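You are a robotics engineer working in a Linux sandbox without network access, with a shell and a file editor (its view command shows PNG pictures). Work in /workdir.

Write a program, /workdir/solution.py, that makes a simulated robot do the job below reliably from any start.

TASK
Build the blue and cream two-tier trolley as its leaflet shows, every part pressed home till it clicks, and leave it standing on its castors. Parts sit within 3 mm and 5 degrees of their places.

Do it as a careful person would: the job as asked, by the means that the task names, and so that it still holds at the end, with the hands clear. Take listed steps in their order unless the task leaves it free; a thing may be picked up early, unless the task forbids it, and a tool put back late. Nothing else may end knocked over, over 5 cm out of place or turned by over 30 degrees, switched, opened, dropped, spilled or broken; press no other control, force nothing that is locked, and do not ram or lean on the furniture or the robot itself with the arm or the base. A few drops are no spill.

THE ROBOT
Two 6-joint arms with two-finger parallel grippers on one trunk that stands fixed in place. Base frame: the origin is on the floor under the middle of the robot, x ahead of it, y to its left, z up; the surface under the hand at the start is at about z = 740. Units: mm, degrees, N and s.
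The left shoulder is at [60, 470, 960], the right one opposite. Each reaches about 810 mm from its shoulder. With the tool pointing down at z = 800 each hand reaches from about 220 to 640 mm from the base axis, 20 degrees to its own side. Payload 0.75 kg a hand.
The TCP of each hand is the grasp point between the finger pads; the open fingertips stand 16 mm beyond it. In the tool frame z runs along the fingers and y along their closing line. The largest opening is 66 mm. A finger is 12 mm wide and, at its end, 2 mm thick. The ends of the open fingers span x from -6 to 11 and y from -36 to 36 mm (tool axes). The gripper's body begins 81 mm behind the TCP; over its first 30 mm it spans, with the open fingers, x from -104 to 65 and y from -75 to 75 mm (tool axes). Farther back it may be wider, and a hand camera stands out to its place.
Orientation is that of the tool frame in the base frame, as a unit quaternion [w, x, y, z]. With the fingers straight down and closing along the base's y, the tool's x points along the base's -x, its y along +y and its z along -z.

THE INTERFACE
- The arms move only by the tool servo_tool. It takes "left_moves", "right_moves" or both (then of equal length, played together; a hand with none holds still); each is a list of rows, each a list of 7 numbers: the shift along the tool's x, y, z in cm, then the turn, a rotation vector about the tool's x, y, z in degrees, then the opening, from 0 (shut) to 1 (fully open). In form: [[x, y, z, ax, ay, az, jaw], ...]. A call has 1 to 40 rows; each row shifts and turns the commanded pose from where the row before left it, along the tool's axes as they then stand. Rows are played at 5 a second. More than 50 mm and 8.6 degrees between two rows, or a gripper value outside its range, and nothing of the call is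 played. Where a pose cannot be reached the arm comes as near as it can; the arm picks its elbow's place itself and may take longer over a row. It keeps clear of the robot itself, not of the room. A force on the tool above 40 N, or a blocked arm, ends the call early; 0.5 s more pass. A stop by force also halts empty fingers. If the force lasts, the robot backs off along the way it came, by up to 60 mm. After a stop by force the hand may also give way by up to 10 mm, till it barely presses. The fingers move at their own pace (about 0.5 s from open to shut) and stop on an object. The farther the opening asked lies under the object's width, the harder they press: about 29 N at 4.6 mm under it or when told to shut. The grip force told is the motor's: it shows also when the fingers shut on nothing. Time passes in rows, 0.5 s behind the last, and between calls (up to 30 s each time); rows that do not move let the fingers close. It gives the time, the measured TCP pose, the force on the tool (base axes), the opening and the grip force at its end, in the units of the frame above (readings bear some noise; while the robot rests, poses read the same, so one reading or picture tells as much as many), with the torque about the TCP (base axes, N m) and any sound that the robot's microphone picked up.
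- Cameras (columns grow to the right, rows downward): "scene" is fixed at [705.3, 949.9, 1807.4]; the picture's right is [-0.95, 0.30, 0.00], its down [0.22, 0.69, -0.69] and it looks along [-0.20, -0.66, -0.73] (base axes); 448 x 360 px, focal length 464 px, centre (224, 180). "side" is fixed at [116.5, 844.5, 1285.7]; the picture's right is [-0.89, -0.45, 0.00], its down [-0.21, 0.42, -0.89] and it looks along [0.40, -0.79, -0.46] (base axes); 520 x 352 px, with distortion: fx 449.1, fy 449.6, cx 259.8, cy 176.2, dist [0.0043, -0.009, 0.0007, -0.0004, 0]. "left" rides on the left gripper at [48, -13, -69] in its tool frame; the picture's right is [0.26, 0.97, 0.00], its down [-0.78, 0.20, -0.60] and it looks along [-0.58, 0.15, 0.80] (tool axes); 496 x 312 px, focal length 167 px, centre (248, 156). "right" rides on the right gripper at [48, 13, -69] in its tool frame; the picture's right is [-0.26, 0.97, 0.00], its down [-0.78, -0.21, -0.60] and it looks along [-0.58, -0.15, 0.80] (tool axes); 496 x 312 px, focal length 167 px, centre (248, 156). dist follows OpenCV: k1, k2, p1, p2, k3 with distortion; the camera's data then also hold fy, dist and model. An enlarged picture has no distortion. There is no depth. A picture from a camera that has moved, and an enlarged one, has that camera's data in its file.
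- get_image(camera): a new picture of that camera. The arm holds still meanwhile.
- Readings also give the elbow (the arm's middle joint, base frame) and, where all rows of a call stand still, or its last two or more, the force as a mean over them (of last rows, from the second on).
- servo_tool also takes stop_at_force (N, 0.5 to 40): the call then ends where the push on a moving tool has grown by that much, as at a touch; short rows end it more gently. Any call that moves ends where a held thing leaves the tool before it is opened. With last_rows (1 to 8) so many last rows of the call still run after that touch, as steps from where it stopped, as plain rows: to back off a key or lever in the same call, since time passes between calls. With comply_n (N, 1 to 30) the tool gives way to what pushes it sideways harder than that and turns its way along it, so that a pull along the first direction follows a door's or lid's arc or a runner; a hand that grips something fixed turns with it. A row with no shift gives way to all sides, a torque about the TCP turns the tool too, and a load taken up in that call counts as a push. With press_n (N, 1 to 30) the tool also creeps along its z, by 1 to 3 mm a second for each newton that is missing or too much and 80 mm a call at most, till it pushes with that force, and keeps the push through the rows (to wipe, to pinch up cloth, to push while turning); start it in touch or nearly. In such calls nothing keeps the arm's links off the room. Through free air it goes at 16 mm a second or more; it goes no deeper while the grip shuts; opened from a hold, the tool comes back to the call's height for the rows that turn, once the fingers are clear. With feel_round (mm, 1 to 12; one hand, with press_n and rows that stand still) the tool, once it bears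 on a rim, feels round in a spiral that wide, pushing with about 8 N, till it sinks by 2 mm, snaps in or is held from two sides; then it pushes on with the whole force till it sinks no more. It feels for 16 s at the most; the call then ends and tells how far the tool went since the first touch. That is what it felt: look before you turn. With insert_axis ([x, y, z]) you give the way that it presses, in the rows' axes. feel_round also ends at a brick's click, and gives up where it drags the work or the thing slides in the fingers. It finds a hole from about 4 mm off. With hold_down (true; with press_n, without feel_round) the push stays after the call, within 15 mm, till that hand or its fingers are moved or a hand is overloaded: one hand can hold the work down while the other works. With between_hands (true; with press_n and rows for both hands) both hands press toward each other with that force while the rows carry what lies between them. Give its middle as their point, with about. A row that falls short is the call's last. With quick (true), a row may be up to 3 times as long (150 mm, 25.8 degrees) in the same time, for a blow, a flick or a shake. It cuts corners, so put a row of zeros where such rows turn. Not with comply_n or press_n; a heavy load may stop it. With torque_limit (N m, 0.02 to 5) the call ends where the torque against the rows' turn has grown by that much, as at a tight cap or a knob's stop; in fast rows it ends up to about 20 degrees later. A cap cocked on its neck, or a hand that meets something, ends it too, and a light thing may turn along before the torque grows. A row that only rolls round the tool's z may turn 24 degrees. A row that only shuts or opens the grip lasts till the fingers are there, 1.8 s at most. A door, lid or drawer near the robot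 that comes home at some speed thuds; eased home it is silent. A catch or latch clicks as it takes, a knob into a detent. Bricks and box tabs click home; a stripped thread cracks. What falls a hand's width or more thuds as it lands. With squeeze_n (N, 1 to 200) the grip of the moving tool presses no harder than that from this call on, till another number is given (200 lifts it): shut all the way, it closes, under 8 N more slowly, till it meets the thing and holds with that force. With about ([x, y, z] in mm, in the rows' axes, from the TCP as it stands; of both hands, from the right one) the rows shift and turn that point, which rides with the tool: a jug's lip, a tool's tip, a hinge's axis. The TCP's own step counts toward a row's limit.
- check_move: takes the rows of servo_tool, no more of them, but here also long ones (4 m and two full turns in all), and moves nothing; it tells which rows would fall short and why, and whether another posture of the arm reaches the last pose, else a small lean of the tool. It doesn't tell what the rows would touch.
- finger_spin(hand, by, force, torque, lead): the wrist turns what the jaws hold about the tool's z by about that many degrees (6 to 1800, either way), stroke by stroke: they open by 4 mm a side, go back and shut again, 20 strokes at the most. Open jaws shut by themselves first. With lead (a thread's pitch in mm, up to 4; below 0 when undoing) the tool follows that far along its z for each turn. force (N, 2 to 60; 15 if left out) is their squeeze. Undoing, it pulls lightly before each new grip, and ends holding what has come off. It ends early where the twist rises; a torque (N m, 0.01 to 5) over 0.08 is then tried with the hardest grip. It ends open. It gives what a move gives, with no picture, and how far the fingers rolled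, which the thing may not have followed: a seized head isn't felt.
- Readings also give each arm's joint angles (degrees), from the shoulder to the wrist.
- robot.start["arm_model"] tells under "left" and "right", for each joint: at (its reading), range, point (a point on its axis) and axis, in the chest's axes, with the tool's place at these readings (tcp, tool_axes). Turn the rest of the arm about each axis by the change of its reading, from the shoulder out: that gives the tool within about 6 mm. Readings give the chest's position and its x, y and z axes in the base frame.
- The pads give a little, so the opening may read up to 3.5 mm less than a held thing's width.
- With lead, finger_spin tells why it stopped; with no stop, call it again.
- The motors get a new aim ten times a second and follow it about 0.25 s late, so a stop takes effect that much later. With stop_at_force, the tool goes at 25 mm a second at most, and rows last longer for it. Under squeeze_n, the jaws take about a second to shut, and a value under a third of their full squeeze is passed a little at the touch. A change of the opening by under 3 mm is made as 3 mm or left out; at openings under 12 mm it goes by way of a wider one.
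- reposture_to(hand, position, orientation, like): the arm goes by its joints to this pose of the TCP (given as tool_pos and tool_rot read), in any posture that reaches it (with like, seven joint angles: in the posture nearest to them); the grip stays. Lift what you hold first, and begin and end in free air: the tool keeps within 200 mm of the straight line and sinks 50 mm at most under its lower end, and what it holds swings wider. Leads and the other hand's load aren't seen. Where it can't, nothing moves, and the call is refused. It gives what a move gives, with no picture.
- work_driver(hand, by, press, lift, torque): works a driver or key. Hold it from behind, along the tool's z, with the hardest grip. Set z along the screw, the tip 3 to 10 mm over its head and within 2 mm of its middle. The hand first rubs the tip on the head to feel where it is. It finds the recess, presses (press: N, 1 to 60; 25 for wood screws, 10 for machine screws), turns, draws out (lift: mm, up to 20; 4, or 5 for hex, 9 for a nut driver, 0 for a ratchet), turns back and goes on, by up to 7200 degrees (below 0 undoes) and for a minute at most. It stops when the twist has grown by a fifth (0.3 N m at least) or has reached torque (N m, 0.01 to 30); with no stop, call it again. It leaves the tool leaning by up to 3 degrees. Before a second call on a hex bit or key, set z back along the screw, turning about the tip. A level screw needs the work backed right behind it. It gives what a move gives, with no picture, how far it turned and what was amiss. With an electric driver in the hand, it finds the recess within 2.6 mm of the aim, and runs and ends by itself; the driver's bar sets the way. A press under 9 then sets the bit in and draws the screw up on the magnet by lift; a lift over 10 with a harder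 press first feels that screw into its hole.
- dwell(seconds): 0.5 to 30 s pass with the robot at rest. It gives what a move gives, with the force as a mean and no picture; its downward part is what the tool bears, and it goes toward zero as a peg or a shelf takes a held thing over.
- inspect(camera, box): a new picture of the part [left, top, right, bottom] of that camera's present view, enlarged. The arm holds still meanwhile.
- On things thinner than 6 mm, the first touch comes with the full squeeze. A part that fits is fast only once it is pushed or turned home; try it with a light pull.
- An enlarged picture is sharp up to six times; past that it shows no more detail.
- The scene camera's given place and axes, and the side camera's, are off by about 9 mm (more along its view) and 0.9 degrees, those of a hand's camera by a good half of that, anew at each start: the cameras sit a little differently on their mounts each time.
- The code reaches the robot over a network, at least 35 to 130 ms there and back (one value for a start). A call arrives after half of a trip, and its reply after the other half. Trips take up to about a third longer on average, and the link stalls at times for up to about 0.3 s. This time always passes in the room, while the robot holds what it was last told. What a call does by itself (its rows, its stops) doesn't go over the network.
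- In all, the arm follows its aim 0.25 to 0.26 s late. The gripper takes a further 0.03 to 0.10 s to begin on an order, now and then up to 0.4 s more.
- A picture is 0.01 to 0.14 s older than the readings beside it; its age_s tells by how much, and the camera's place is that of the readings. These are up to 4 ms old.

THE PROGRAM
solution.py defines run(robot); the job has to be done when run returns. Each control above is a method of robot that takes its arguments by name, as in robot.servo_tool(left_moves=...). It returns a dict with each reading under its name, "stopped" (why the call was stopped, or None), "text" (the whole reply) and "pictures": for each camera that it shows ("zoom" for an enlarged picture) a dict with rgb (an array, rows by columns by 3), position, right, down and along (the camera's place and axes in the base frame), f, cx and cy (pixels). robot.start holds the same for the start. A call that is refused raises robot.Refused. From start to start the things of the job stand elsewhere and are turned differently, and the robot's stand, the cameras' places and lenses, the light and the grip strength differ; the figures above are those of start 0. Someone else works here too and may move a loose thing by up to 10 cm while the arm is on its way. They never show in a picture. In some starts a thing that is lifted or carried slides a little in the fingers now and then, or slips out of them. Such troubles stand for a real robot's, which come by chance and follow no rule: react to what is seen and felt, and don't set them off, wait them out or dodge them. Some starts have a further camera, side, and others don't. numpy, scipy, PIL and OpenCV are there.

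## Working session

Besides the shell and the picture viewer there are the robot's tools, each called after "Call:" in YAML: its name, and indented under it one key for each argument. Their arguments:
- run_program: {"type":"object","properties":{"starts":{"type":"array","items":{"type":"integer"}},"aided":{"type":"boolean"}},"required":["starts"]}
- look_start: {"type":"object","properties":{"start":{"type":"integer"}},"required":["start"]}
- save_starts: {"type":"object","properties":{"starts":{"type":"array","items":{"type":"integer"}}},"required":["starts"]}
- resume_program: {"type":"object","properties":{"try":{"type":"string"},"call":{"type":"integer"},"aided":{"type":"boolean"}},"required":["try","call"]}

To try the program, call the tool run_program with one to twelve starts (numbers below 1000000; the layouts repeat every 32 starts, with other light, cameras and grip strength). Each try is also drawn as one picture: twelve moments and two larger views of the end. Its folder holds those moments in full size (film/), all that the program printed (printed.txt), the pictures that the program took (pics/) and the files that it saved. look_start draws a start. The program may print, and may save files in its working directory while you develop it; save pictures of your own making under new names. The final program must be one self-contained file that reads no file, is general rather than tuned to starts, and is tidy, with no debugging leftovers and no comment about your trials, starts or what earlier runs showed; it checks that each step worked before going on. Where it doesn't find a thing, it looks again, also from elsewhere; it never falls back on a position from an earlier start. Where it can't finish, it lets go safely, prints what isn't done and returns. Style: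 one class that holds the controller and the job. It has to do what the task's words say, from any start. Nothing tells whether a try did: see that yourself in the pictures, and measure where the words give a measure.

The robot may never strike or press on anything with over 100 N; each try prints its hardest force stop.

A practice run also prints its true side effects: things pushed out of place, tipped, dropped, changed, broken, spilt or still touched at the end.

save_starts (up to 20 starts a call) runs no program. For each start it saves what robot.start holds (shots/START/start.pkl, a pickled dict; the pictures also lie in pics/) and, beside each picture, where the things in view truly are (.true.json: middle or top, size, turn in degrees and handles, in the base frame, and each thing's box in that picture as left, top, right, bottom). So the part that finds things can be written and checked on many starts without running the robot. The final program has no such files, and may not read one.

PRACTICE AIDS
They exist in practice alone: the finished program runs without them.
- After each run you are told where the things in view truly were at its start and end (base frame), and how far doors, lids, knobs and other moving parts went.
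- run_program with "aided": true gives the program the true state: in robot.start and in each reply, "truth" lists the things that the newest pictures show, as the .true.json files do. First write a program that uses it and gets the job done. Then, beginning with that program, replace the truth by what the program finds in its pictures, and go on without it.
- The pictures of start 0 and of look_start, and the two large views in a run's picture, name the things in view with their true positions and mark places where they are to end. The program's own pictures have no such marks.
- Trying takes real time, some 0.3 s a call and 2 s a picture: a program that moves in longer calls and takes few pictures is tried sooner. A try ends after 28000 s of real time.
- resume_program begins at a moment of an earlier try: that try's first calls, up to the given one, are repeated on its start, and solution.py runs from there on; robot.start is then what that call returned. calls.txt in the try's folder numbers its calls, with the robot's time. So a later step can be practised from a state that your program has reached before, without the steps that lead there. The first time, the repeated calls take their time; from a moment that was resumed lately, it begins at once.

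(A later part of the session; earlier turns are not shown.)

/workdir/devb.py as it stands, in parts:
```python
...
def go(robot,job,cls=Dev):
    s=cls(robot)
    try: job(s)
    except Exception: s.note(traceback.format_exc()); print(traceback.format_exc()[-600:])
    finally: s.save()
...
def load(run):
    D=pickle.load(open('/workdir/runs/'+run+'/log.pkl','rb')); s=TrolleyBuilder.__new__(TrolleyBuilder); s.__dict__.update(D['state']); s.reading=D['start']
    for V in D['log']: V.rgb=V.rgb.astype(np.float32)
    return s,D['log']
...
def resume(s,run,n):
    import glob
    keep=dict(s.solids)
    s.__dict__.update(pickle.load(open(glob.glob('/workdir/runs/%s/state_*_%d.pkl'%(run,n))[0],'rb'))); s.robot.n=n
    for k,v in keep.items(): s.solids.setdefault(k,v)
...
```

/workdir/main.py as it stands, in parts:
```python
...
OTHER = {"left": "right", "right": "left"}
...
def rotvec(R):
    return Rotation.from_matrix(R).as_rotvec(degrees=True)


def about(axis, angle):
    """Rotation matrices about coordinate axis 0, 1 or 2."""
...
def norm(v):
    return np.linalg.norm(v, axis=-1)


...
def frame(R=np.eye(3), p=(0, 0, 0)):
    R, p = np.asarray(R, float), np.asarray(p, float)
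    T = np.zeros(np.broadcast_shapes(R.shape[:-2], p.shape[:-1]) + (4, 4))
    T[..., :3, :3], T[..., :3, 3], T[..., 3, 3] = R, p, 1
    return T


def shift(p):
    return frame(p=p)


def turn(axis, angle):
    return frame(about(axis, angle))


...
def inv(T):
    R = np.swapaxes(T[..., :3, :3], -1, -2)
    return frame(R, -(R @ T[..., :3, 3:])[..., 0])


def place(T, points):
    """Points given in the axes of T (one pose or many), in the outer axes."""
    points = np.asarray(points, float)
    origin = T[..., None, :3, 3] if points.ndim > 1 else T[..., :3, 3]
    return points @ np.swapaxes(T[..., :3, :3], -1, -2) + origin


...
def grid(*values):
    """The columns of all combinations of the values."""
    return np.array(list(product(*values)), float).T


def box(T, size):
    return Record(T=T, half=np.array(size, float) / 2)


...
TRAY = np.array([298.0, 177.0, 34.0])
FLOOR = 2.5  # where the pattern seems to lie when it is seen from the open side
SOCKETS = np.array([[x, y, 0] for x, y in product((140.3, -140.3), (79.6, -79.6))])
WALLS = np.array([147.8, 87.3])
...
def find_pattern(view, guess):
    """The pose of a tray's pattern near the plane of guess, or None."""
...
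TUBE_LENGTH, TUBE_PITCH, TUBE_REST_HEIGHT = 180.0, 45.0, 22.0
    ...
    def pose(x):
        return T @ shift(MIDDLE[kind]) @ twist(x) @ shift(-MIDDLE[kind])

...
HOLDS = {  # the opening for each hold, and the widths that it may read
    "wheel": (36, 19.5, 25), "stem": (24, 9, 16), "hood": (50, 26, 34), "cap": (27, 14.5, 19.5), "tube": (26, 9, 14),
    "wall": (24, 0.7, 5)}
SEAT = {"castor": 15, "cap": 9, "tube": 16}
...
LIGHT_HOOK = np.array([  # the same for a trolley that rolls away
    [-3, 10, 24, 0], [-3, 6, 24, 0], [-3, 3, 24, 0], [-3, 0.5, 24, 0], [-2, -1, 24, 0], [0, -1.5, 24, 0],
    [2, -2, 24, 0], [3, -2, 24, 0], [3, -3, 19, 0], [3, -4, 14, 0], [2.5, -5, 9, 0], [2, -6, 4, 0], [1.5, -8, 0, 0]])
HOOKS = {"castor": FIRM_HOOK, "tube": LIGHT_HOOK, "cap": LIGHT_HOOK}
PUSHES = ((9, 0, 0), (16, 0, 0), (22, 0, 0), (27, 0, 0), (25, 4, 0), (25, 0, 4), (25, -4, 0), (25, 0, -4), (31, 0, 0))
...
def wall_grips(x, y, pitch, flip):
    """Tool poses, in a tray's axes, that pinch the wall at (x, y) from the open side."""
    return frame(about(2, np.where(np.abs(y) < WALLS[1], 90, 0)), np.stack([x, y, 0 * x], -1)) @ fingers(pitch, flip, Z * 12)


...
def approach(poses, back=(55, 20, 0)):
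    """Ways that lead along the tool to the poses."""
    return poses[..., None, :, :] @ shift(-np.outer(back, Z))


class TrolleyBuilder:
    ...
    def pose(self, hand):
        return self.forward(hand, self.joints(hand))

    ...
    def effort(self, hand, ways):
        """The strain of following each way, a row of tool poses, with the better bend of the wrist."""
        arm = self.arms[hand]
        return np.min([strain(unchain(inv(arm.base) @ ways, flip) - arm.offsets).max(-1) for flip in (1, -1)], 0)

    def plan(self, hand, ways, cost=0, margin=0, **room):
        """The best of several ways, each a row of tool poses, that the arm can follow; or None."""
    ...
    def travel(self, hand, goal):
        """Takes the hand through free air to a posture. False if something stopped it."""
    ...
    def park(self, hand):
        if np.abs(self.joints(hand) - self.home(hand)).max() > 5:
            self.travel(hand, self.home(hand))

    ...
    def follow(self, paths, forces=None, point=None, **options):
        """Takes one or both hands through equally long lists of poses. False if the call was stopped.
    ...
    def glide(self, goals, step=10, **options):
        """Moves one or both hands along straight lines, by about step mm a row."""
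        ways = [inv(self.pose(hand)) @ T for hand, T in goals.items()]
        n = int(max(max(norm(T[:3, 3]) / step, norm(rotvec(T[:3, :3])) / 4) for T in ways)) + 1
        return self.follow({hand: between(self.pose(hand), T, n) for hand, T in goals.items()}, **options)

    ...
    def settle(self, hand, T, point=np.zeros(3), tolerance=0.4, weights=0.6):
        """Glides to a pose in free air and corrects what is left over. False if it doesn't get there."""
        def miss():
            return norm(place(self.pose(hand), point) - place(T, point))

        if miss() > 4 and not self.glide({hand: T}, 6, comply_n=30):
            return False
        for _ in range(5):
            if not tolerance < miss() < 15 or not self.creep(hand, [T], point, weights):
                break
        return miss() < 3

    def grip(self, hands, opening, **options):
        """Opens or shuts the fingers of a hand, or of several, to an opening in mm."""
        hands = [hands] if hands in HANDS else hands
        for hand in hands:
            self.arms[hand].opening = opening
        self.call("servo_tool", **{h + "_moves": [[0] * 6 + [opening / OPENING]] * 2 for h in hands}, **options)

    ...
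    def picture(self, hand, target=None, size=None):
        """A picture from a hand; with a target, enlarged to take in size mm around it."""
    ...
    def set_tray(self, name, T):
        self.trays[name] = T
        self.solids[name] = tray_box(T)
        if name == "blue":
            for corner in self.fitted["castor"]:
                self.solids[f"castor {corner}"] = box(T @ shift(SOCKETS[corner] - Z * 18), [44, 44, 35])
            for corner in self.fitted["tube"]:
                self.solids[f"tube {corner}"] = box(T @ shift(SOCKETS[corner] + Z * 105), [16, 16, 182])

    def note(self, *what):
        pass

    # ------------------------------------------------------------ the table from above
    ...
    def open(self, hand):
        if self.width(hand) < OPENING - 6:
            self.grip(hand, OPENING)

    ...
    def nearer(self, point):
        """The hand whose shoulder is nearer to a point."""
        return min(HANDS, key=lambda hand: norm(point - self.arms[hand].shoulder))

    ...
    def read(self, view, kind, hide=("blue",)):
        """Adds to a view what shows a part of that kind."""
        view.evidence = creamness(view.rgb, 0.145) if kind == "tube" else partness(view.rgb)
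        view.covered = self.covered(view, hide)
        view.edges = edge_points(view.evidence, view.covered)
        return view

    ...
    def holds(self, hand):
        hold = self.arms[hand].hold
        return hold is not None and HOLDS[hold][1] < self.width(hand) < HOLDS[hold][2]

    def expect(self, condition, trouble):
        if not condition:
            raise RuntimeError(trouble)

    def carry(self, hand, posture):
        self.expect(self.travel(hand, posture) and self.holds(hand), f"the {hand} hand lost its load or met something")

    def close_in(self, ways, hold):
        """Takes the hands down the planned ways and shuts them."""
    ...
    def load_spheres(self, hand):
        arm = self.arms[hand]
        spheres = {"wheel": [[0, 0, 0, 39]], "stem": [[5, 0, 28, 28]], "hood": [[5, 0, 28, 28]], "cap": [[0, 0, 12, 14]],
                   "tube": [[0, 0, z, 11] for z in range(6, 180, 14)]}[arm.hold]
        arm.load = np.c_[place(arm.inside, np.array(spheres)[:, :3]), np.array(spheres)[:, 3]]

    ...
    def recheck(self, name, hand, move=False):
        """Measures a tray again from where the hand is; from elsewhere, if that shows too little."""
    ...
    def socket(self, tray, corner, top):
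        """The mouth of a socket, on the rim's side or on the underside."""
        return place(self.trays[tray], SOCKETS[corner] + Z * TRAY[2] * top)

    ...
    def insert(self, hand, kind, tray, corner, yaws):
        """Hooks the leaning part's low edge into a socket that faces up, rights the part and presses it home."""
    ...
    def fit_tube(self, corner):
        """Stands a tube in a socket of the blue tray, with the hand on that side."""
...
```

```bash
cd /workdir && sed -n 216,410p src/70_handle.py; cat src/90_run.py; cat rep.sh; cat tmp/off.py
```

```text
        mouth = self.socket(tray, corner, top)
        ways = self.hook_ways(hand, mouth, kind, yaws)
        way = self.plan(hand, ways[:, [0, 1, 8, 11, -1]] @ inv(arm.inside), opening=HOLDS[arm.hold][0],
                        load=np.zeros((0, 4)), margin=0 if top else -2)
        self.expect(way, f"a {kind}'s socket can't be reached")
        self.note("insert", corner, way.index, way.cost, way.q[-1])
        self.carry(hand, way.q[0])
        for attempt in range(4):
            if attempt:
                self.recheck(tray, OTHER[hand] if top else hand, top)
            now = self.socket(tray, corner, top)
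            path = shift(now - mouth) @ ways[way.index]
            if top:
                self.settle(hand, shift(Z * 10) @ path[1] @ inv(arm.inside), tolerance=3)
                self.watch(hand, kind)
            poses, tip, snaps = path @ inv(arm.inside), arm.inside[:3, 3], self.snaps
            self.expect(self.settle(hand, poses[1], tip, 0.7) and self.holds(hand), f"the {kind} met something")
            self.follow({hand: poses[2:-1]}, np.outer(hook[1:, 3], -Z), tip)
            gone = place(self.pose(hand), tip) - now
            self.note("hooked", gone, self.width(hand))
            if self.snaps > snaps or gone[2] < -4.5 and self.push(hand, shift(gone * [1, 1, 0]) @ poses[-1], tip):
                self.fitted[kind].add(corner)
                self.let_go(hand)
                return self.set_tray(tray, shift(gone * [1, 1, 0]) @ self.trays[tray])
            self.swing(hand, self.joints(hand))
            self.glide({hand: shift(Z * (now[2] + 25 - place(self.pose(hand), tip)[2])) @ self.pose(hand)}, 5)
            self.glide({hand: poses[0]})
        raise RuntimeError(f"a {kind} didn't click")

    def fetch_castor(self, hand):
        """Picks up a castor by its stem, with the wheel hanging down."""
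        for _ in range(4):
            name = self.find("castor", hand)
            T = self.parts[name].T
            way = 20 < slope(T) < 42 and T[2, 0] < -0.7 and self.plan_grasp(hand, name, "stem")
            if way and way.cost < 70:
                return self.take(name, way)
            self.shift_part(name, hand)
        raise RuntimeError("no castor could be taken by its stem")

    def fit_castor(self, corner):
        """One hand holds a castor out by its stem; the other takes it across the hood and presses it in."""
        mouth = self.socket("blue", corner, False)
        hand, outward = self.nearer(mouth), heading(mouth - place(self.trays["blue"], SOCKETS[corner] * X))
        self.fetch_castor(OTHER[hand])
        yaw, tilt = grid(SIDE[hand] * np.arange(30, 151, 15), (45, 59))
        trails = np.array([outward]) if abs(outward) > 90 else np.arange(0, 360, 15)
        ends = self.hook_ways(hand, mouth, "castor", trails)[:, [0, -1]]
        extra = self.effort(hand, ends @ HOOD_GRIPS[:, None, None]).min(1) + 60 * (1 + HOOD_GRIPS[:, 2, 2])
        self.hand_over(OTHER[hand], "hood", HOOD_GRIPS, extra, about(2, yaw) @ about(1, tilt))
        self.park(hand)
        self.recheck("blue", OTHER[hand], True)
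        self.insert(hand, "castor", "blue", corner, trails)

    # ------------------------------------------------------------ turning the tray over

    def own_solids(self):
        return [name for name in self.solids if name.split()[0] in ("blue", "castor", "tube") and name not in BLOCKS]

    def choose_site(self):
        """Where the trolley is to stand: within reach of both hands and clear of the other things."""
        x, y = grid(range(400, 561, 5), range(-160, 101, 5))
        sites = frame(about(2, 90), np.c_[x, y, 0 * x + TABLE + CASTOR_HEIGHT])
        outline = place(sites, flat(grid(np.linspace(-149, 149, 9), np.linspace(-88, 88, 5)).T, -CASTOR_HEIGHT + 5))
        cost = x / 2 + np.abs(y) / 2
        for name, solid in self.solids.items():
            if name not in self.own_solids() and not (name in self.parts and self.parts[name].kind != "tube"):
                gap = box_distance(solid, outline).min(1)
                cost += 10 * np.maximum(32 - gap, 0) + (name not in BLOCKS) * np.maximum(90 - gap, 0) ** 2 / 150
        self.note("site", sites[cost.argmin(), :3, 3], cost.min())
        return sites[cost.argmin()]

    def move_tray(self, paths):
        self.expect(self.follow(paths) and all(map(self.holds, paths)), "the tray slipped or met something")

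    def raise_tray(self):
        """Lifts the near castors until the tray stands on its far rim."""
        for hand in HANDS:
            self.park(hand)
        self.recheck("blue", self.nearer(self.trays["blue"][:3, 3]), True)
        tray, hinge = self.trays["blue"], shift([0, TRAY[1] / 2, TRAY[2]])
        edge = place(tray, hinge[:3, 3])
        drawn = frame(about(2, 90) @ about(0, 180), [min(520, edge[0] - 35), edge[1], TABLE])
        bases = np.r_[[tray @ hinge], between(tray @ hinge, drawn, 15), [drawn] * 8]
        poses = bases @ turn(0, 3.0 * np.arange(len(bases))) @ inv(hinge)
        ways, paths = [], {}
        for hand in HANDS:
            axles = place(poses, [SOCKETS[0, 0] * SIDE[hand], -SOCKETS[0, 1] - AXLE[0], SEAT["castor"] - AXLE[2]])
            axles[16:, 2] -= 1.5
            pitch, flip = grid(range(-55, 1, 5), (0, 180))
            path = (frame(about(2, heading(bases[:, :3, 1])), axles) @ turn(1, pitch)[:, None]
                    @ fingers(0, flip, -10 * Z)[:, None])
            way = self.plan(hand, np.concatenate([approach(path[:, 0], (60, 25)), path[:, [8, 15, -1, 0]]], 1),
                            pitch ** 2 / 150, opening=HOLDS["wheel"][0], ignore=self.own_solids() + ["arm"])
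            self.expect(way, "the tray's castors can't be reached")
            self.note("raise", pitch[way.index], way.cost, way.q[-2])
            self.grip(hand, HOLDS["wheel"][0])
            self.expect(self.travel(hand, way.q[0]), "the arm met something")
            ways.append(way)
            paths[hand] = path[way.index, 1:]
        self.close_in(ways, "wheel")
        self.move_tray(paths)
        self.set_tray("blue", poses[-1])

    def set_tray_upright(self):
        """Pinches the standing tray's short walls, one hand after the other, and turns it onto its castors.

        Once the lower castors touch the table, the hands only sink, and the tray pivots between the fingers.
        """
        tray, pivot = self.trays["blue"], np.array([0, -35, 23])
        poses = between(tray, self.site, 28)
        lowest = np.minimum(place(poses, [0, TRAY[1] / 2, TRAY[2]])[:, 2], place(poses, [0, 88, -21.3])[:, 2] - 13.8)
        poses[:, 2, 3] += TABLE - lowest + np.interp(range(28), [0, 2, 14, 18], [4, 10, 10, -1])
        paths = {}
        for hand in HANDS:
            if self.arms[hand].hold:
                self.let_go(hand, 60)
            pitch, flip, lag = grid(range(15, 41, 5), (0, 180), (30, 45, 60))
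            held = poses @ shift(pivot) @ turn(0, np.outer(lag, np.interp(range(28), [18, 27], [0, -1]))) @ shift(-pivot)
            grips = wall_grips(0 * pitch + WALLS[0] * SIDE[hand], pivot[1] + 11 * np.tan(np.radians(pitch)), -pitch, flip)
            ways = np.concatenate([approach(tray @ grips, (60, 0)), held[:, 3::4] @ grips[:, None]], 1)
            way = self.plan(hand, ways, (pitch + lag) / 3, opening=HOLDS["wall"][0], ignore=self.own_solids() + ["arm"])
            self.expect(way, "the tray's walls can't be reached")
            self.note("pinch", pitch[way.index], flip[way.index], lag[way.index], way.cost, way.q[1], way.q[-1])
            way.poses = way.poses[:2]
            self.expect(self.travel(hand, way.q[0]), "the arm met something")
            self.grip(hand, HOLDS["wall"][0])
            self.picture(hand)
            self.close_in([way], "wall")
            paths[hand] = held[way.index] @ inv(tray) @ self.pose(hand)
        self.move_tray(paths)
        self.picture("left")
        self.set_tray("blue", self.site)
        self.let_go(HANDS)

    # ------------------------------------------------------------ the tubes

    def fetch_tube(self):
        """Picks up the loose tube that lies nearest to the trolley. Returns the hand that has it."""
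        name = min((name for name, part in self.parts.items() if part.kind == "tube"),
                   key=lambda name: norm(self.parts[name].point - self.trays["blue"][:3, 3]))
        hand = self.nearer(self.parts[name].point)
        way = self.plan_grasp(hand, name, "tube")
        self.expect(way, "a tube can't be reached")
        self.take(name, way)
        return hand

    def fit_tube(self, corner):
        """Stands a tube in a socket of the blue tray, with the hand on that side."""
        hand, giver = self.nearer(self.socket("blue", corner, True)), self.fetch_tube()
        yaws = np.arange(0, 360, 15)
        if giver != hand:
            arm = self.arms[giver]
            arm.inside = arm.inside @ END_FOR_END
            side, pitch, flip = grid(range(-60, 61, 30), (10, 20, 30), (0, 180))
            grips = turn(2, heading(inv(arm.inside)[:3, 2]) + side) @ tube_grips(55, pitch, flip, 10)
            ends = self.hook_ways(hand, self.socket("blue", corner, True), "tube", yaws)[:, [0, -1]]
            extra = self.effort(hand, ends @ grips[:, None, None]).min(1) + 30 - pitch
            yaw, tilt, spin = grid(range(0, 360, 45), (0, 45, 90, 135, 180), range(0, 360, 45))
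            self.hand_over(giver, "tube", grips, extra, about(2, yaw) @ about(1, tilt) @ about(2, spin))
            self.park(hand)
        self.recheck("blue", OTHER[hand], True)
        self.insert(hand, "tube", "blue", corner, yaws)

    # ------------------------------------------------------------ the job

    def recover(self):
        """Lays down what the hands hold, draws them clear and measures the trays again."""
        for hand, arm in self.arms.items():
            if self.holds(hand):
                self.glide({hand: shift(Z * 50) @ self.pose(hand)})
            if self.holds(hand):
                self.lay_down(hand, hand)
            arm.hold, arm.load = None, np.zeros((0, 4))
            self.park(hand)
        self.locate_tray("blue", self.trays["blue"], self.nearer(self.trays["blue"][:3, 3]))

    def persist(self, step, *arguments):
        """Does a step of the job; after trouble it puts things in order and tries again."""
        for _ in range(5):
            try:
                return step(*arguments)
            except RuntimeError as trouble:
                print(f"Trouble: {trouble}.")
                self.note("TROUBLE", trouble)
                self.recover()
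        raise RuntimeError("it went wrong too often")

    def corners_from_left(self):
        return sorted(range(4), key=lambda corner: self.socket("blue", corner, False) @ [-0.3, -1, 0])

def run(robot):
    TrolleyBuilder(robot).build()
#!/bin/bash
# rep.sh RUN [regex] [width]
for d in /workdir/runs/$1_start*; do echo "== $(basename $d)"; grep -E "${2:-TROUBLE|Error|real}" $d/notes.txt | cut -c1-${3:-110}; done
# offline planning check with an ideal fake robot
import sys; sys.path.insert(0,'/workdir')
from devb import *
class Fake(TrolleyBuilder):
    def __init__(s,run,n):
        st=pickle.load(open('/workdir/shots/0/start.pkl','rb'))
        class R: start=st
        super().__init__(R)
        import glob
        s.__dict__.update(pickle.load(open(glob.glob('/workdir/runs/%s/state_*_%d.pkl'%(run,n))[0],'rb')))
        s.q={h:s.home(h) for h in HANDS}; s.reading={'t':0}
    def note(s,*a): print(*[round(float(x),2) if isinstance(x,(float,np.floating)) else x for x in a])
    def joints(s,h): return s.q[h]
    def width(s,h): a=s.arms[h]; return a.opening or (np.mean(HOLDS[a.hold][1:]) if a.hold else 0)
    def swing(s,h,q): s.q[h]=q; return True
    def call(s,*a,**k): return True
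    def follow(s,paths,*a,**k):
        for h,P in paths.items():
            for T in P:
                q=s.inverse(h,T); s.expect(not np.isnan(q).any(),'out of reach')
                if np.abs(q-s.q[h]).max()>25: print('JUMP',h,s.q[h],q)
                s.q[h]=q
        return True
    def settle(s,h,T,*a,**k): return s.glide({h:T})
    def recheck(s,*a,**k): pass
    def picture(s,*a,**k): pass
if __name__=='__main__':
  for run,n,d in (('041_start0',348,(0,0)),('041_start13',327,(0,0)),('041_start0',348,(50,50)),('041_start0',348,(50,-150))):
    s=Fake(run,n); s.fitted['castor']={0,1,2,3}
    for k,v in s.solids.items():
        if k not in('platform','left','right'): v.T=shift([*d,0])@v.T
    s.set_tray('blue',shift([*d,0])@s.trays['blue']); print('==',run,d,s.trays['blue'][:3,3])
    s.site=s.choose_site()
    try: s.raise_tray(); s.set_tray_upright()
    except RuntimeError as e: print('FAIL',e)
```

View /workdir/start0/pics/000_scene.png

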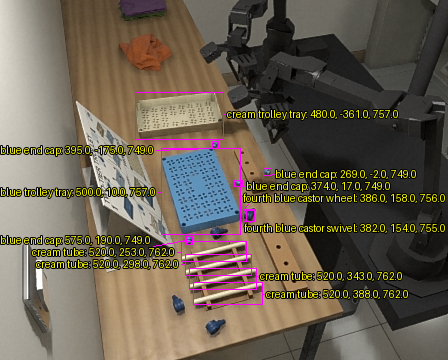

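```bash
cd /workdir && cat truth.py | head -30; python3 truth.py 2>/dev/null | cut -c1-220 | head -50; cat tmp/poses.py | head -30; ls tmp | head -100
```

```text
import json,glob,pickle
for s in range(20):
    th={}
    for f in glob.glob(f'shots/{s}/pics/*.true.json'):
        for t in json.load(open(f))['things']:
            th[(t['name'],tuple(t['centre']))]=t
    d=pickle.load(open(f'shots/{s}/start.pkl','rb'))
    print('---',s,list(d['pictures']),d['pictures']['scene']['position'],d['pictures']['scene']['f'],d['pictures']['scene']['rgb'].shape,d['pictures']['left']['f'],d['chest position'],d['left_tool_pos'], d['pictures'].get('side',{}).get('position'))
    by={}
    for (n,c),t in th.items():
        if 'yaw' in t: by.setdefault(n,[]).append((*map(int,c),int(t['yaw']),t['tilt']))
    for n in sorted(by): print('  ',n,by[n] if 'tube' not in n else sorted(by[n])[::3])
--- 0 ['scene', 'right', 'left', 'side'] [ 705.3  949.9 1807.4] 464.3 (360, 448, 3) 166.9 [-0.2, -0.1, 960.1] [330.6, 125.3, 1032.7] [ 116.5  844.5 1285.7]
   blue castor [(653, 357, 749, -80, 59), (557, 454, 749, -161, 59), (470, 187, 749, -168, 59), (366, 138, 749, -135, 59)]
   blue end cap [(575, 190, 749, 80, 90), (374, 17, 749, -43, 90), (395, -175, 749, 48, 90), (269, -2, 749, 119, 90)]
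   blue trolley tray [(500, 10, 757, -90, 180)]
   cream trolley tray [(480, -361, 757, -6, 0)]
   cream tube [(520, 253, 762, -90, 90), (520, 388, 762, -90, 90)]
--- 1 ['scene', 'right', 'left', 'side'] [ -63.   985.5 1672.2] 494.5 (360, 448, 3) 166.9 [0.1, 0.1, 960.0] [361.8, 209.2, 1050.3] [ 275.   941.5 1124.9]
   blue castor [(392, 41, 748, 101, 91), (374, 124, 749, 84, 59), (413, 280, 749, -38, 59), (421, 445, 749, 81, 59)]
   blue end cap [(286, 284, 749, -118, 90), (383, 221, 749, 78, 90), (374, -39, 749, -48, 90), (592, 247, 749, 62, 90)]
   blue trolley tray [(500, 60, 757, -90, 180)]
   cream trolley tray [(454, -360, 757, -89, 0)]
   cream tube [(607, 317, 762, -92, 90), (612, 452, 762, -92, 90)]
--- 2 ['scene', 'right', 'left', 'side'] [-314.4 -895.2 1755.5] 494.5 (360, 448, 3) 166.9 [0.2, 0.1, 959.9] [357.2, 216.9, 1037.8] [ 150.7  980.  1184.4]
   blue castor [(659, 472, 749, 128, 59), (419, 214, 749, 41, 59), (318, 160, 749, 44, 59), (392, 473, 749, 176, 59)]
   blue end cap [(375, 56, 749, -160, 90), (378, 169, 749, 113, 90), (364, 107, 749, -67, 90), (333, -199, 749, 106, 90)]
   blue trolley tray [(500, 10, 757, -90, 180)]
   cap strip [(320, -30, 747, -90, 0)]
   cream trolley tray [(564, -389, 757, 14, 0)]
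   cream tube [(554, 276, 762, -95, 90), (564, 411, 762, -95, 90)]
--- 3 ['scene', 'right', 'left', 'side'] [  83.   935.3 1250.3] 464.3 (360, 448, 3) 166.9 [-0.0, 0.0, 960.1] [376.4, 244.7, 1002.8] [  259.4 -1021.4  1183.8]
   blue castor [(330, 157, 749, 35, 59), (295, 193, 752, -2, 90), (287, 371, 749, 89, 59), (415, 481, 749, 25, 59)]
   blue end cap [(383, 127, 749, -136, 90), (275, -146, 749, -50, 90), (528, -169, 749, 97, 90), (377, -55, 749, -151, 90)]
   blue trolley tray [(500, 60, 757, -90, 180)]
   cream trolley tray [(515, -365, 757, 76, 0)]
   cream tube [(573, 341, 762, -101, 90), (600, 473, 762, -101, 90)]
--- 4 ['scene', 'right', 'left', 'side'] [  35.9 1143.  1645.4] 494.5 (360, 448, 3) 166.9 [-0.1, -0.1, 959.9] [321.6, 148.0, 1017.4] [ 251.1 1025.  1078.5]
   blue castor [(390, 528, 749, 162, 59), (522, 520, 749, -163, 59), (374, 175, 749, -168, 59), (667, 135, 749, 180, 59)]
   blue end cap [(656, 239, 749, -97, 90), (469, -156, 749, -70, 90), (390, -142, 749, -101, 90), (422, 7, 749, -105, 90)]
   blue trolley tray [(550, 60, 757, -90, 180)]
   cap strip [(370, 20, 747, -90, 0)]
   cream trolley tray [(503, -370, 757, -112, 0)]
   cream tube [(565, 437, 762, -82, 90), (583, 303, 762, -82, 90)]
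--- 5 ['scene', 'right', 'left', 'side'] [  56.4 -884.6 1240.7] 475.1 (360, 448, 3) 166.9 [-0.2, 0.0, 959.8] [327.4, 135.0, 999.8] [  48.3  807.1 1240.8]
   blue castor [(468, 376, 749, 6, 59), (619, 106, 750, 3, 17), (535, 433, 749, -127, 59), (386, 61, 749, -163, 1)]
   blue end cap [(278, -295, 749, -137, 90), (300, 60, 749, -95, 90), (595, -219, 749, -17, 90), (360, 108, 749, 81, 90)]
   blue trolley tray [(500, -40, 757, -90, 180)]
   cream trolley tray [(403, -370, 757, -92, 0)]
   cream tube [(512, 322, 762, -87, 90), (520, 187, 762, -87, 90)]
--- 6 ['scene', 'right', 'left', 'side'] [ 107.3  377.  1662. ] 427.4 (360, 448, 3) 166.9 [-0.1, 0.1, 960.0] [376.7, 180.5, 994.2] [ 167.3  766.7 1144.2]
   blue castor [(433, 271, 749, 172, 59), (286, 65, 749, -44, 59), (600, 85, 750, 75, 13), (357, 45, 752, 169, 90)]
   blue end cap [(378, -78, 749, -105, 90), (379, -192, 749, -20, 90), (424, 149, 749, -13, 90), (415, -276, 749, 36, 90)]
   blue trolley tray [(500, -90, 757, -90, 180)]
   castor block [(345, 220, 751, -90, 0)]
   cream trolley tray [(488, -425, 757, -170, 0)]
   cream tube [(574, 320, 762, -86, 90), (584, 185, 762, -86, 90)]
--- 7 ['scene', 'right', 'left', 'side'] [ 185.2 -800.  1417.9] 454.4 (360, 448, 3) 166.9 [0.1, -0.1, 959.9] [302.6, 184.4, 1093.2] [ -44.8  810.1 1297.1]
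   blue castor [(389, 64, 752, -25, 90), (296, 246, 748, 111, 91), (281, 326, 749, -95, 59), (419, 375, 749, 28, 59)]
   blue end cap [(277, -267, 749, 34, 90), (380, -37, 749, -10, 90), (308, -176, 749, 167, 90), (304, 162, 749, 53, 90)]
   blue trolley tray [(500, 10, 757, -90, 180)]
   cap strip [(320, -30, 747, -90, 0)]
import sys; sys.path.insert(0,'/workdir')
from devb import *
import json,glob
for n in range(20):
    L={}
    for f in glob.glob('shots/%d/pics/*.true.json'%n):
        D=json.load(open(f)); D=D if isinstance(D,list) else D.get('things',D)
        for t in D: L[(t['name'],tuple(np.round(t.get('centre',t.get('top',[0])),0)))]=t
    L=list(L.values())
    if n==0: print([t for t in L if 'cap' in t['name']][0]); print([t for t in L if t['name']=='blue castor'][:1]); print(set(t['name'] for t in L))
    o=[]
    for t in L:
        if t['name']=='blue castor':
            try:
                T=castor_truth(L,np.array(t['centre'])); o.append('(%d,%d %s)'%(*t['centre'][:2],'side' if abs(T[2,1])>.6 else '%d'%np.degrees(np.arctan2(-T[2,0],T[2,2]))))
            except Exception as e: o.append('(%d,%d ?)'%tuple(t['centre'][:2]))
    c=['(%d,%d,%d)'%(t['centre'][0],t['centre'][1],t['centre'][2]-740) for t in L if t['name']=='blue end cap']
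    print(n,' '.join(o),'|',' '.join(c))
012_start1.png
012_start19.png
012_start4.png
012_start5.png
012_start6.png
a.png
b.png
ba.py
c.png
cal.pkl
cal.py
cal_3306_7053.pkl
calx.pkl
fit.py
fit2.py
fit3.py
fitfing.py
fitparts.py
fr.py
fr2.py
id.py
id2.py
id3.py
mos.py
off.py
off2.py
off3.py
poses.py
src_031
stiff.py
t1.py
t2.py
t3.py
v.py
v1.py
v2.py
v3.py
v4.py
v5.py
v6.py
v7.py
zoom.py
zoom2.py
```

```bash
cd /workdir && grep -n "" runs/047_start0/notes.txt | tail -42 | cut -c1-170; python3 - <<'E'
import json,glob
for f in glob.glob('/workdir/shots/0/pics/*scene*.true.json'):
    D=json.load(open(f))
    for t in D['things']:
        if 'cream trolley' in t['name'] or 'cap' in t['name']: print(t)
    print({k:v for k,v in D.items() if k!='things'})
E
```

```text
33:[517 t735 v10] hooked [-2.12 -0.44 -7.24] 10.5
34:[519 t737 v10] push 9 [0, 0] [-2.03 -2.12 -0.93] [-2.3, -1.7, 11.5]
35:[520 t737 v10] TEXT ['heard: snap']
36:[520 t738 v10] push 16 [0, 0] [-1.88 -2.9  -2.07] [-2.6, -0.9, 19.1]
37:[523 t743 v10] MARK tube
38:[528 t750 v11] last look 0.57 16.27 [-15.07  37.77  94.95   9.02  31.7  -27.94]
39:[530 t754 v11] took tube [10.9]
40:[531 t756 v11] recheck blue False False
41:[534 t760 v12] tray blue 130 [480.9  -18.71 777.58] [-0. -0.  1.] 89.96
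42:[535 t762 v12] insert 1 31 12.49 [ -18.69   46.25   86.78 -100.72   54.4   -53.35]
43:[544 t776 v14] watch 2 0.68 [ 1.3  -0.26 -6.13] [-0.11 -1.14 -0.  ]
44:[548 t785 v14] hooked [ 0.95 -0.46 -7.68] 10.8
45:[550 t787 v14] push 9 [0, 0] [-2.51  4.16 -5.06] [-2.6, 0.5, 10.7]
46:[551 t787 v14] TEXT ['heard: snap']
47:[551 t788 v14] push 16 [0, 0] [-1.84  5.19 -6.15] [-3.2, 3.3, 20.1]
48:[554 t792 v14] MARK tube
49:[558 t797 v15] last look 0.56 15.84 [ -7.93  49.52  71.5   -5.45  81.99 -10.57]
50:[565 t807 v15] took tube [10.8]
51:[566 t810 v15] recheck blue False False
52:[569 t813 v16] tray blue 130 [479.29 -16.77 777.82] [-0. -0.  1.] 90.17
53:[570 t815 v16] insert 0 7 10.63 [-27.97  28.77 125.02  54.72 -50.99 -26.12]
54:[572 t816 v16] REFUSED reposture_to it found no way there; nothing moved [ 26.18  30.48   0.   131.86 -44.81 -77.27   3.91]
55:[574 t818 v16] REFUSED reposture_to it found no way there; nothing moved [ 26.18  30.48   0.   131.86 -44.81 -77.27   3.91]
56:[584 t832 v18] watch 2 0.78 [-2.3   0.07 -1.53] [ 0.13 -0.39 -0.  ]
57:[590 t840 v18] Traceback (most recent call last):
58:  File "/workdir/devb.py", line 33, in go
59:    try: job(s)
60:         ~~~^^^
61:  File "solution.py", line 8, in job
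62:    s.fit_tube(c); s.mark('tube')
63:    ~~~~~~~~~~^^^
64:  File "/workdir/main.py", line 1678, in fit_tube
65:    self.insert(hand, "tube", "blue", corner, yaws)
66:    ~~~~~~~~~~~^^^^^^^^^^^^^^^^^^^^^^^^^^^^^^^^^^^^
67:  File "/workdir/main.py", line 1532, in insert
68:    self.expect(self.settle(hand, poses[1], tip, 0.7) and self.holds(hand), f"the {kind} met something")
69:    ~~~~~~~~~~~^^^^^^^^^^^^^^^^^^^^^^^^^^^^^^^^^^^^^^^^^^^^^^^^^^^^^^^^^^^^^^^^^^^^^^^^^^^^^^^^^^^^^^^^^
70:  File "/workdir/main.py", line 1308, in expect
71:    raise RuntimeError(trouble)
72:RuntimeError: the tube met something
73:
74:[590 t840 v18] real 111 s cpu 3 s
{'name': 'cream trolley tray', 'centre': [480.0, -361.0, 757.0], 'size': [298.0, 177.0, 34.0], 'yaw': -6.0, 'tilt': 0, 'foot_top_z': [740.0, 774.0], 'box': [135, 92, 223, 139]}
{'name': 'blue end cap', 'centre': [575.0, 190.0, 749.0], 'size': [18.0, 18.0, 22.0], 'yaw': 80.0, 'tilt': 90, 'foot_top_z': [740.0, 758.0], 'box': [186, 236, 192, 244]}
{'name': 'blue end cap', 'centre': [374.0, 17.0, 749.0], 'size': [18.0, 18.0, 22.0], 'yaw': -43.0, 'tilt': 90, 'foot_top_z': [740.0, 758.0], 'box': [234, 180, 242, 186]}
{'name': 'blue end cap', 'centre': [395.0, -175.0, 749.0], 'size': [18.0, 18.0, 22.0], 'yaw': 48.0, 'tilt': 90, 'foot_top_z': [740.0, 758.0], 'box': [212, 141, 218, 148]}
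{'name': 'blue end cap', 'centre': [269.0, -2.0, 749.0], 'size': [18.0, 18.0, 22.0], 'yaw': 119.0, 'tilt': 90, 'foot_top_z': [740.0, 758.0], 'box': [263, 168, 271, 175]}
{'time_s': 0.0}
```

```bash
cd /workdir && python3 - <<'E'
import re
def sub(f,a,b,n=1):
    s=open(f).read(); assert s.count(a)>=1,(f,a); open(f,'w').write(s.replace(a,b) if n==0 else s.replace(a,b,n))
sub('src/50_control.py','''        def miss():
            return norm(place(self.pose(hand), point) - place(T, point))
''','''        def miss():
            left = inv(T) @ self.pose(hand)
            return np.hypot(norm(place(left, point) - point), weights / 2 * norm(rotvec(left[:3, :3])))
''')
sub('src/50_control.py','''        if miss() > 4 and not self.glide''','''        if miss() > 4 and not self.glide''')
sub('src/60_survey.py','''[16, 16, 182])
''','''[16, 16, 182])
        else:
            for i, way in enumerate((X, -X, Y, -Y)):
                self.solids[f"wall {i}"] = box(T @ shift(way * [*WALLS, 0] + Z * TRAY[2] / 2), np.where(way, 2.4, TRAY))
''')
sub('src/70_handle.py','''                   "tube": [[0, 0, z, 11] for z in range(6, 180, 14)]}[arm.hold]''','''                   "tube": [[0, 0, z, 11] for z in range(6, 180, 14)],
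                   "wall": grid(np.linspace(-136, 136, 9), np.linspace(-75, 75, 5), [17], [27]).T}[arm.hold]''')
sub('src/70_handle.py','''    # ------------------------------------------------------------ the job
''','''    # ------------------------------------------------------------ the cream tray

    def tray_way(self):
        """Poses of the cream tray on its way onto the tubes; its near side leans down and is hooked on first."""
        along, up, lean, _ = np.r_[[LIGHT_HOOK[0] + [0, 25, 0, 0]], LIGHT_HOOK[:-1], TRAY_LANDING].T
        hinge = Y * SOCKETS[0, 1]
        return (self.trays["blue"] @ shift(hinge + Z * TUBE_TOP) @ turn(0, -lean)
                @ shift(np.outer(up, Z) - np.outer(along, Y) - hinge))

    def fetch_cream_tray(self):
        """Pinches the middle of a long wall and lifts the tray. Returns the hand that has it."""
        hand = self.nearer(self.trays["cream"][:3, 3])
        self.park(OTHER[hand])
        self.expect(self.locate_tray("cream", self.trays["cream"], hand), "the cream tray has moved")
        half, pitch, flip = grid((0, 180), range(-40, 41, 5), (0, 180))
        trays = self.trays["cream"] @ turn(2, half)
        grips = wall_grips(-11 * np.tan(np.radians(pitch)), 0 * pitch + WALLS[1], pitch, flip)
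        extra = self.effort(hand, self.tray_way()[[0, -1]] @ grips[:, None]) + np.abs(pitch) / 3
        way = self.plan(hand, approach(trays @ grips, (70, 0)), extra, opening=HOLDS["wall"][0], ignore=CREAM + ["arm"])
        self.expect(way, "the cream tray can't be reached")
        self.note("cream grip", pitch[way.index], flip[way.index], way.cost, way.q[-1])
        self.grip(hand, HOLDS["wall"][0])
        self.expect(self.travel(hand, way.q[0]), "the arm met something")
        tray = trays[way.index]
        found = find_pattern(self.picture(hand), tray @ shift(Z * FLOOR))
        self.note("last look", found and (len(found.points), found.lead, (inv(tray) @ found.T)[:3, 3]))
        self.close_in([way], "wall")
        self.arms[hand].inside = inv(self.pose(hand)) @ tray
        for name in CREAM:
            del self.solids[name]
        self.expect(self.glide({hand: shift(Z * 90) @ self.pose(hand)}) and self.holds(hand), "the tray slipped out")
        self.load_spheres(hand)
        return hand

    def watch_tray(self, hand):
        """Measures, with the hand's own camera, how the tray hangs in the fingers; returns its pose."""
        view, arm = self.picture(hand), self.arms[hand]
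        found = find_pattern(view, self.pose(hand) @ arm.inside @ shift(Z * FLOOR))
        self.expect(found and self.holds(hand), "the tray isn't where it was in the fingers")
        inside = inv(self.pose(hand)) @ found.T @ shift(-Z * FLOOR)
        self.note("in hand", len(found.points), found.lead, (inv(arm.inside) @ inside)[:3, 3], rotvec((inv(arm.inside) @ inside)[:3, :3]))
        arm.inside = inside
        return self.pose(hand) @ inside

    def mount_cream_tray(self):
        hand = self.fetch_cream_tray()
        arm = self.arms[hand]
        self.watch_tray(hand)
        self.recheck("blue", OTHER[hand], True)
        way = self.plan(hand, self.tray_way()[None, [0, 1, 8, -1]] @ inv(arm.inside), load=np.zeros((0, 4)))
        self.expect(way, "the tubes' tops can't be reached")
        self.note("mount", way.cost, way.q[-1])
        self.carry(hand, way.q[0])
        self.mark("hover")
        self.hook_tray(hand)

    def hook_tray(self, hand):
        arm = self.arms[hand]
        self.watch_tray(hand)
        poses, hinge = self.tray_way() @ inv(arm.inside), place(arm.inside, Y * SOCKETS[0, 1])
        self.expect(self.settle(hand, poses[1], hinge, 0.6, 4), "the tray met something")
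        self.follow({hand: poses[2:]})
        self.note("corners", place(inv(self.trays["blue"]) @ self.pose(hand) @ arm.inside, SOCKETS) - SOCKETS - Z * TUBE_TOP)
        self.note("corners", place(inv(self.trays["blue"]) @ self.watch_tray(hand), SOCKETS) - SOCKETS - Z * TUBE_TOP)

    # ------------------------------------------------------------ the job
''')
sub('src/30_parts.py','''HOOKS = {''','''TRAY_LANDING = np.array([[1.5, -6.5, 3, 0], [1, -7, 2, 0], [0.5, -7.5, 1, 0], [0, -8, 0, 0], [0, -11, 0, 0]])
TUBE_TOP = TRAY[2] - SEAT["tube"] + TUBE_LENGTH  # above the blue tray's underside
CREAM = ["cream"] + [f"wall {i}" for i in range(4)]
HOOKS = {''')
E
./mk.sh && cat > solution.py <<'E'
import sys; sys.path.insert(0,'/workdir')
from devb import *
def job(s):
    resume(s,'042_start0',408)
    for x in(55,-55): s.solids[f'rail {x}'].half[0]=10.5
    s.set_tray('cream',s.trays['cream'])
    s.park('right'); s.locate_tray('blue',s.site,'left')
    for c in sorted(range(4),key=lambda c:s.socket('blue',c,True)@[-.3,1,0]):
        s.fit_tube(c); s.mark('tube')
    s.mount_cream_tray(); s.mark('on')
def run(robot): go(robot,job,Loud)
E
cat > tmp/off4.py <<'E'
import sys; sys.path.insert(0,'/workdir/tmp')
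from off import *
import json,glob
class F(Fake):
    def locate_tray(s,*a,**k): return True
    def watch_tray(s,h): return s.pose(h)@s.arms[h].inside
    def mark(s,*a): pass
    def hook_tray(s,h): pass
import main
main.find_pattern=lambda *a:None
for n in range(20):
    t=[t for f in glob.glob('/workdir/shots/%d/pics/*.true.json'%n) for t in json.load(open(f))['things'] if t['name']=='cream trolley tray']
    if not t: print(n,'none'); continue
    t=t[0]
    s=F('047_start0',554); s.fitted['tube']={0,1,2,3}; s.set_tray('blue',s.trays['blue'])
    s.set_tray('cream',frame(about(2,t['yaw']),[*t['centre'][:2],740])); print('==',n,t['centre'],t['yaw'])
    try: s.mount_cream_tray()
    except RuntimeError as e: print('FAIL',e)
E
python3 tmp/off4.py | grep -v -E "last|took" | paste - - - | cut -c1-200
```

```text
== 0 [480.0, -361.0, 757.0] -6.0	cream grip -20.0 180.0 11.43 [ 3.1  43.07 85.27 -0.61 73.91  9.78]	mount 7.3 [ 49.84  30.78  61.62  10.41  75.21 139.48]
== 1 [454.0, -360.0, 757.0] -89.0	cream grip -15.0 180.0 14.96 [ 20.64  46.44  76.98 -19.5   64.77 -60.07]	mount 10.07 [ 51.07  34.01  54.98   6.48  81.99 142.28]
== 2 [564.0, -389.0, 757.0] 14.0	cream grip -15.0 0.0 12.01 [20.87 38.82 92.06 -5.94 36.63 10.81]	mount 6.36 [ 51.55  35.46  52.11   6.34  83.31 -37.  ]
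== 3 [515.0, -365.0, 757.0] 76.0	cream grip -15.0 0.0 14.81 [ 13.71  26.78 116.72  22.38  34.76 -81.7 ]	mount 7.61 [ 51.55  35.46  52.11   6.34  83.31 -37.  ]
== 4 [503.0, -370.0, 757.0] -112.0	cream grip -10.0 180.0 16.57 [ 16.95  25.68 118.15  12.18  33.37 117.93]	mount 10.42 [ 52.27  37.96  47.23   2.98  89.42 144.41]
== 5 [403.0, -370.0, 757.0] -92.0	cream grip -20.0 180.0 14.52 [ 22.84  40.34  90.92 -24.9   61.29 -50.25]	mount 7.92 [ 49.84  30.78  61.62  10.41  75.21 139.48]
== 6 [488.0, -425.0, 757.0] -170.0	cream grip -15.0 180.0 12.72 [-2.21 44.84 80.21 -7.14 71.99 -8.42]	mount 9.81 [ 51.07  34.01  54.98   6.48  81.99 142.28]
== 7 [488.0, -308.0, 757.0] -4.0	cream grip -20.0 180.0 11.61 [ 9.41 45.59 80.09  0.88 76.36 13.53]	mount 7.18 [ 49.84  30.78  61.62  10.41  75.21 139.48]
== 8 [447.0, -290.0, 757.0] 14.0	cream grip -20.0 180.0 11.45 [14.66 44.39 82.56 -3.63 75.46  2.78]	mount 7.16 [ 49.84  30.78  61.62  10.41  75.21 139.48]
== 9 [476.0, -508.0, 757.0] 101.0	cream grip -20.0 180.0 14.09 [-18.79  27.93 116.77  19.67  50.69  44.79]	mount 7.17 [ 49.84  30.78  61.62  10.41  75.21 139.48]
== 10 [514.0, -365.0, 757.0] -168.0	cream grip -10.0 180.0 13.21 [ 4.49 46.3  76.26 -5.07 69.74 -4.71]	mount 12.03 [ 52.27  37.96  47.23   2.98  89.42 144.41]
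== 11 [466.0, -429.0, 757.0] 4.0	cream grip -20.0 180.0 12.04 [-3.46 43.5  84.37 -6.58 74.34 -3.9 ]	mount 7.61 [ 49.84  30.78  61.62  10.41  75.21 139.48]
== 12 [457.0, -409.0, 757.0] -170.0	cream grip -20.0 180.0 12.06 [-0.08 43.14 85.12 -7.51 73.83 -6.05]	mount 7.57 [ 49.84  30.78  61.62  10.41  75.21 139.48]
== 13 [420.0, -331.0, 757.0] 7.0	cream grip -20.0 180.0 11.12 [ 9.26 37.87 96.02 -3.05 68.52  4.09]	mount 7.25 [ 49.84  30.78  61.62  10.41  75.21 139.48]
== 14 [475.0, -372.0, 757.0] -84.0	cream grip -15.0 180.0 15.23 [  7.04  23.59 123.94  23.15  37.9   70.88]	mount 8.85 [ 51.07  34.01  54.98   6.48  81.99 142.28]
== 15 [465.0, -398.0, 757.0] 80.0	cream grip -15.0 180.0 14.71 [ 14.02  47.19  75.46 -18.81  66.51 -56.34]	mount 10.2 [ 51.07  34.01  54.98   6.48  81.99 142.28]
== 16 [419.0, -331.0, 757.0] 2.0	cream grip -20.0 180.0 11.01 [ 8.51 36.68 98.5  -1.44 67.17  7.38]	mount 7.22 [ 49.84  30.78  61.62  10.41  75.21 139.48]
== 17 [642.0, -313.0, 757.0] 66.0	cream grip -15.0 0.0 13.61 [ 18.37  45.44  78.6   12.12  49.45 -55.36]	mount 6.18 [ 51.55  35.46  52.11   6.34  83.31 -37.  ]
== 18 [412.0, -321.0, 757.0] 78.0	cream grip -15.0 180.0 14.28 [ 23.88  42.75  84.51 -17.34  64.53 -44.51]	mount 9.76 [ 51.07  34.01  54.98   6.48  81.99 142.28]
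== 19 [595.0, -519.0, 757.0] -164.0	cream grip -15.0 0.0 11.84 [  4.01  39.17  91.34   2.53  37.43 -14.41]	mount 6.36 [ 51.55  35.46  52.11   6.34  83.31 -37.  ]
```

Call:
resume_program:
  try: "042_start0"
  call: 408

```text
start 0: the program ran to its end; ended at 933 s after 242 calls; force stops 0; side effects: trolley top is still touched; picture: runs/049_start0/film.png
truly, at the start (base frame, mm): blue trolley tray middle [500.0, 10.0, 757.0], turned -90.0 degrees; blue castor middle [653.0, 357.0, 749.0], turned -80.0 degrees; blue castor middle [557.0, 454.0, 749.0], turned -161.0 degrees; blue castor middle [470.0, 187.0, 749.0], turned -168.0 degrees; blue castor middle [366.0, 138.0, 749.0], turned -135.0 degrees; cream tube middle [520.0, 388.0, 762.0], turned -90.0 degrees; cream tube middle [520.0, 343.0, 762.0], turned -90.0 degrees; cream tube middle [520.0, 298.0, 762.0], turned -90.0 degrees; cream tube middle [520.0, 253.0, 762.0], turned -90.0 degrees; cream trolley tray middle [480.0, -361.0, 757.0], turned -6.0 degrees; blue end cap middle [575.0, 190.0, 749.0], turned 80.0 degrees; blue end cap middle [374.0, 17.0, 749.0], turned -43.0 degrees; blue end cap middle [395.0, -175.0, 749.0], turned 48.0 degrees; blue end cap middle [269.0, -2.0, 749.0], turned 119.0 degrees; fourth blue castor swivel middle [382.0, 154.0, 755.0], turned to 0.3 degrees (shut 0.0, open 360.0); fourth blue castor wheel middle [386.0, 158.0, 756.0], turned to -2.8 degrees (shut 0.0, open 360.0)
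truly, at the end (base frame, mm): blue trolley tray middle [461.0, -13.0, 792.0], turned -89.0 degrees; cream tube middle [380.0, 126.0, 883.0], turned -71.0 degrees; cream tube middle [539.0, 128.0, 883.0], turned 25.0 degrees; cream tube middle [384.0, -154.0, 883.0], turned -170.0 degrees; cream tube middle [543.0, -152.0, 883.0], turned -141.0 degrees; cream trolley tray middle [461.0, -13.0, 978.0], turned -89.0 degrees; blue end cap middle [575.0, 190.0, 749.0], turned 80.0 degrees; blue end cap middle [374.0, 17.0, 749.0], turned -43.0 degrees; blue end cap middle [269.0, -2.0, 749.0], turned 119.0 degrees; cap strip middle [320.0, -30.0, 747.0], turned -90.0 degrees; second blue castor swivel middle [390.0, -151.0, 760.0], turned to -6.0 degrees (shut 0.0, open 360.0); second blue castor wheel middle [391.0, -150.0, 753.0], turned to -17.5 degrees (shut 0.0, open 360.0); fourth blue castor swivel middle [376.0, 131.0, 760.0], turned to -63.7 degrees (shut 0.0, open 360.0); fourth blue castor wheel middle [375.0, 133.0, 753.0], turned to 369.7 degrees (shut 0.0, open 360.0); third blue castor swivel middle [546.0, 129.0, 760.0], turned to -32.5 degrees (shut 0.0, open 360.0); third blue castor wheel middle [548.0, 130.0, 753.0], turned to -88.2 degrees (shut 0.0, open 360.0)
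truly, parts that move: fourth blue castor swivel turns from 0 (shut) to 360 (open) degrees: 0.3 at the start, -66 to 0.3 on the way, -63.7 at the end; fourth blue castor wheel turns from 0 (shut) to 360 (open) degrees: -2.8 at the start, -2.8 to 369.7 on the way, 369.7 at the end; third blue castor swivel turns from 0 (shut) to 360 (open) degrees: -27.1 at the start, -33.2 to -22.9 on the way, -32.5 at the end; first blue castor swivel turns from 0 (shut) to 360 (open) degrees: -49.2 at the start, -54.5 to -40.8 on the way, -46.2 at the end; third blue castor wheel turns from 0 (shut) to 360 (open) degrees: -62.2 at the start, -95.9 to -62.2 on the way, -88.2 at the end; first blue castor wheel turns from 0 (shut) to 360 (open) degrees: -39.8 at the start, -52.8 to -35.8 on the way, -50.8 at the end; second blue castor wheel turns from 0 (shut) to 360 (open) degrees: 8.9 at the start, -17.5 to 17 on the way, -17.5 at the end; second blue castor swivel turns from 0 (shut) to 360 (open) degrees: -5.5 at the start, -8.5 to -4.5 on the way, -6 at the end
```

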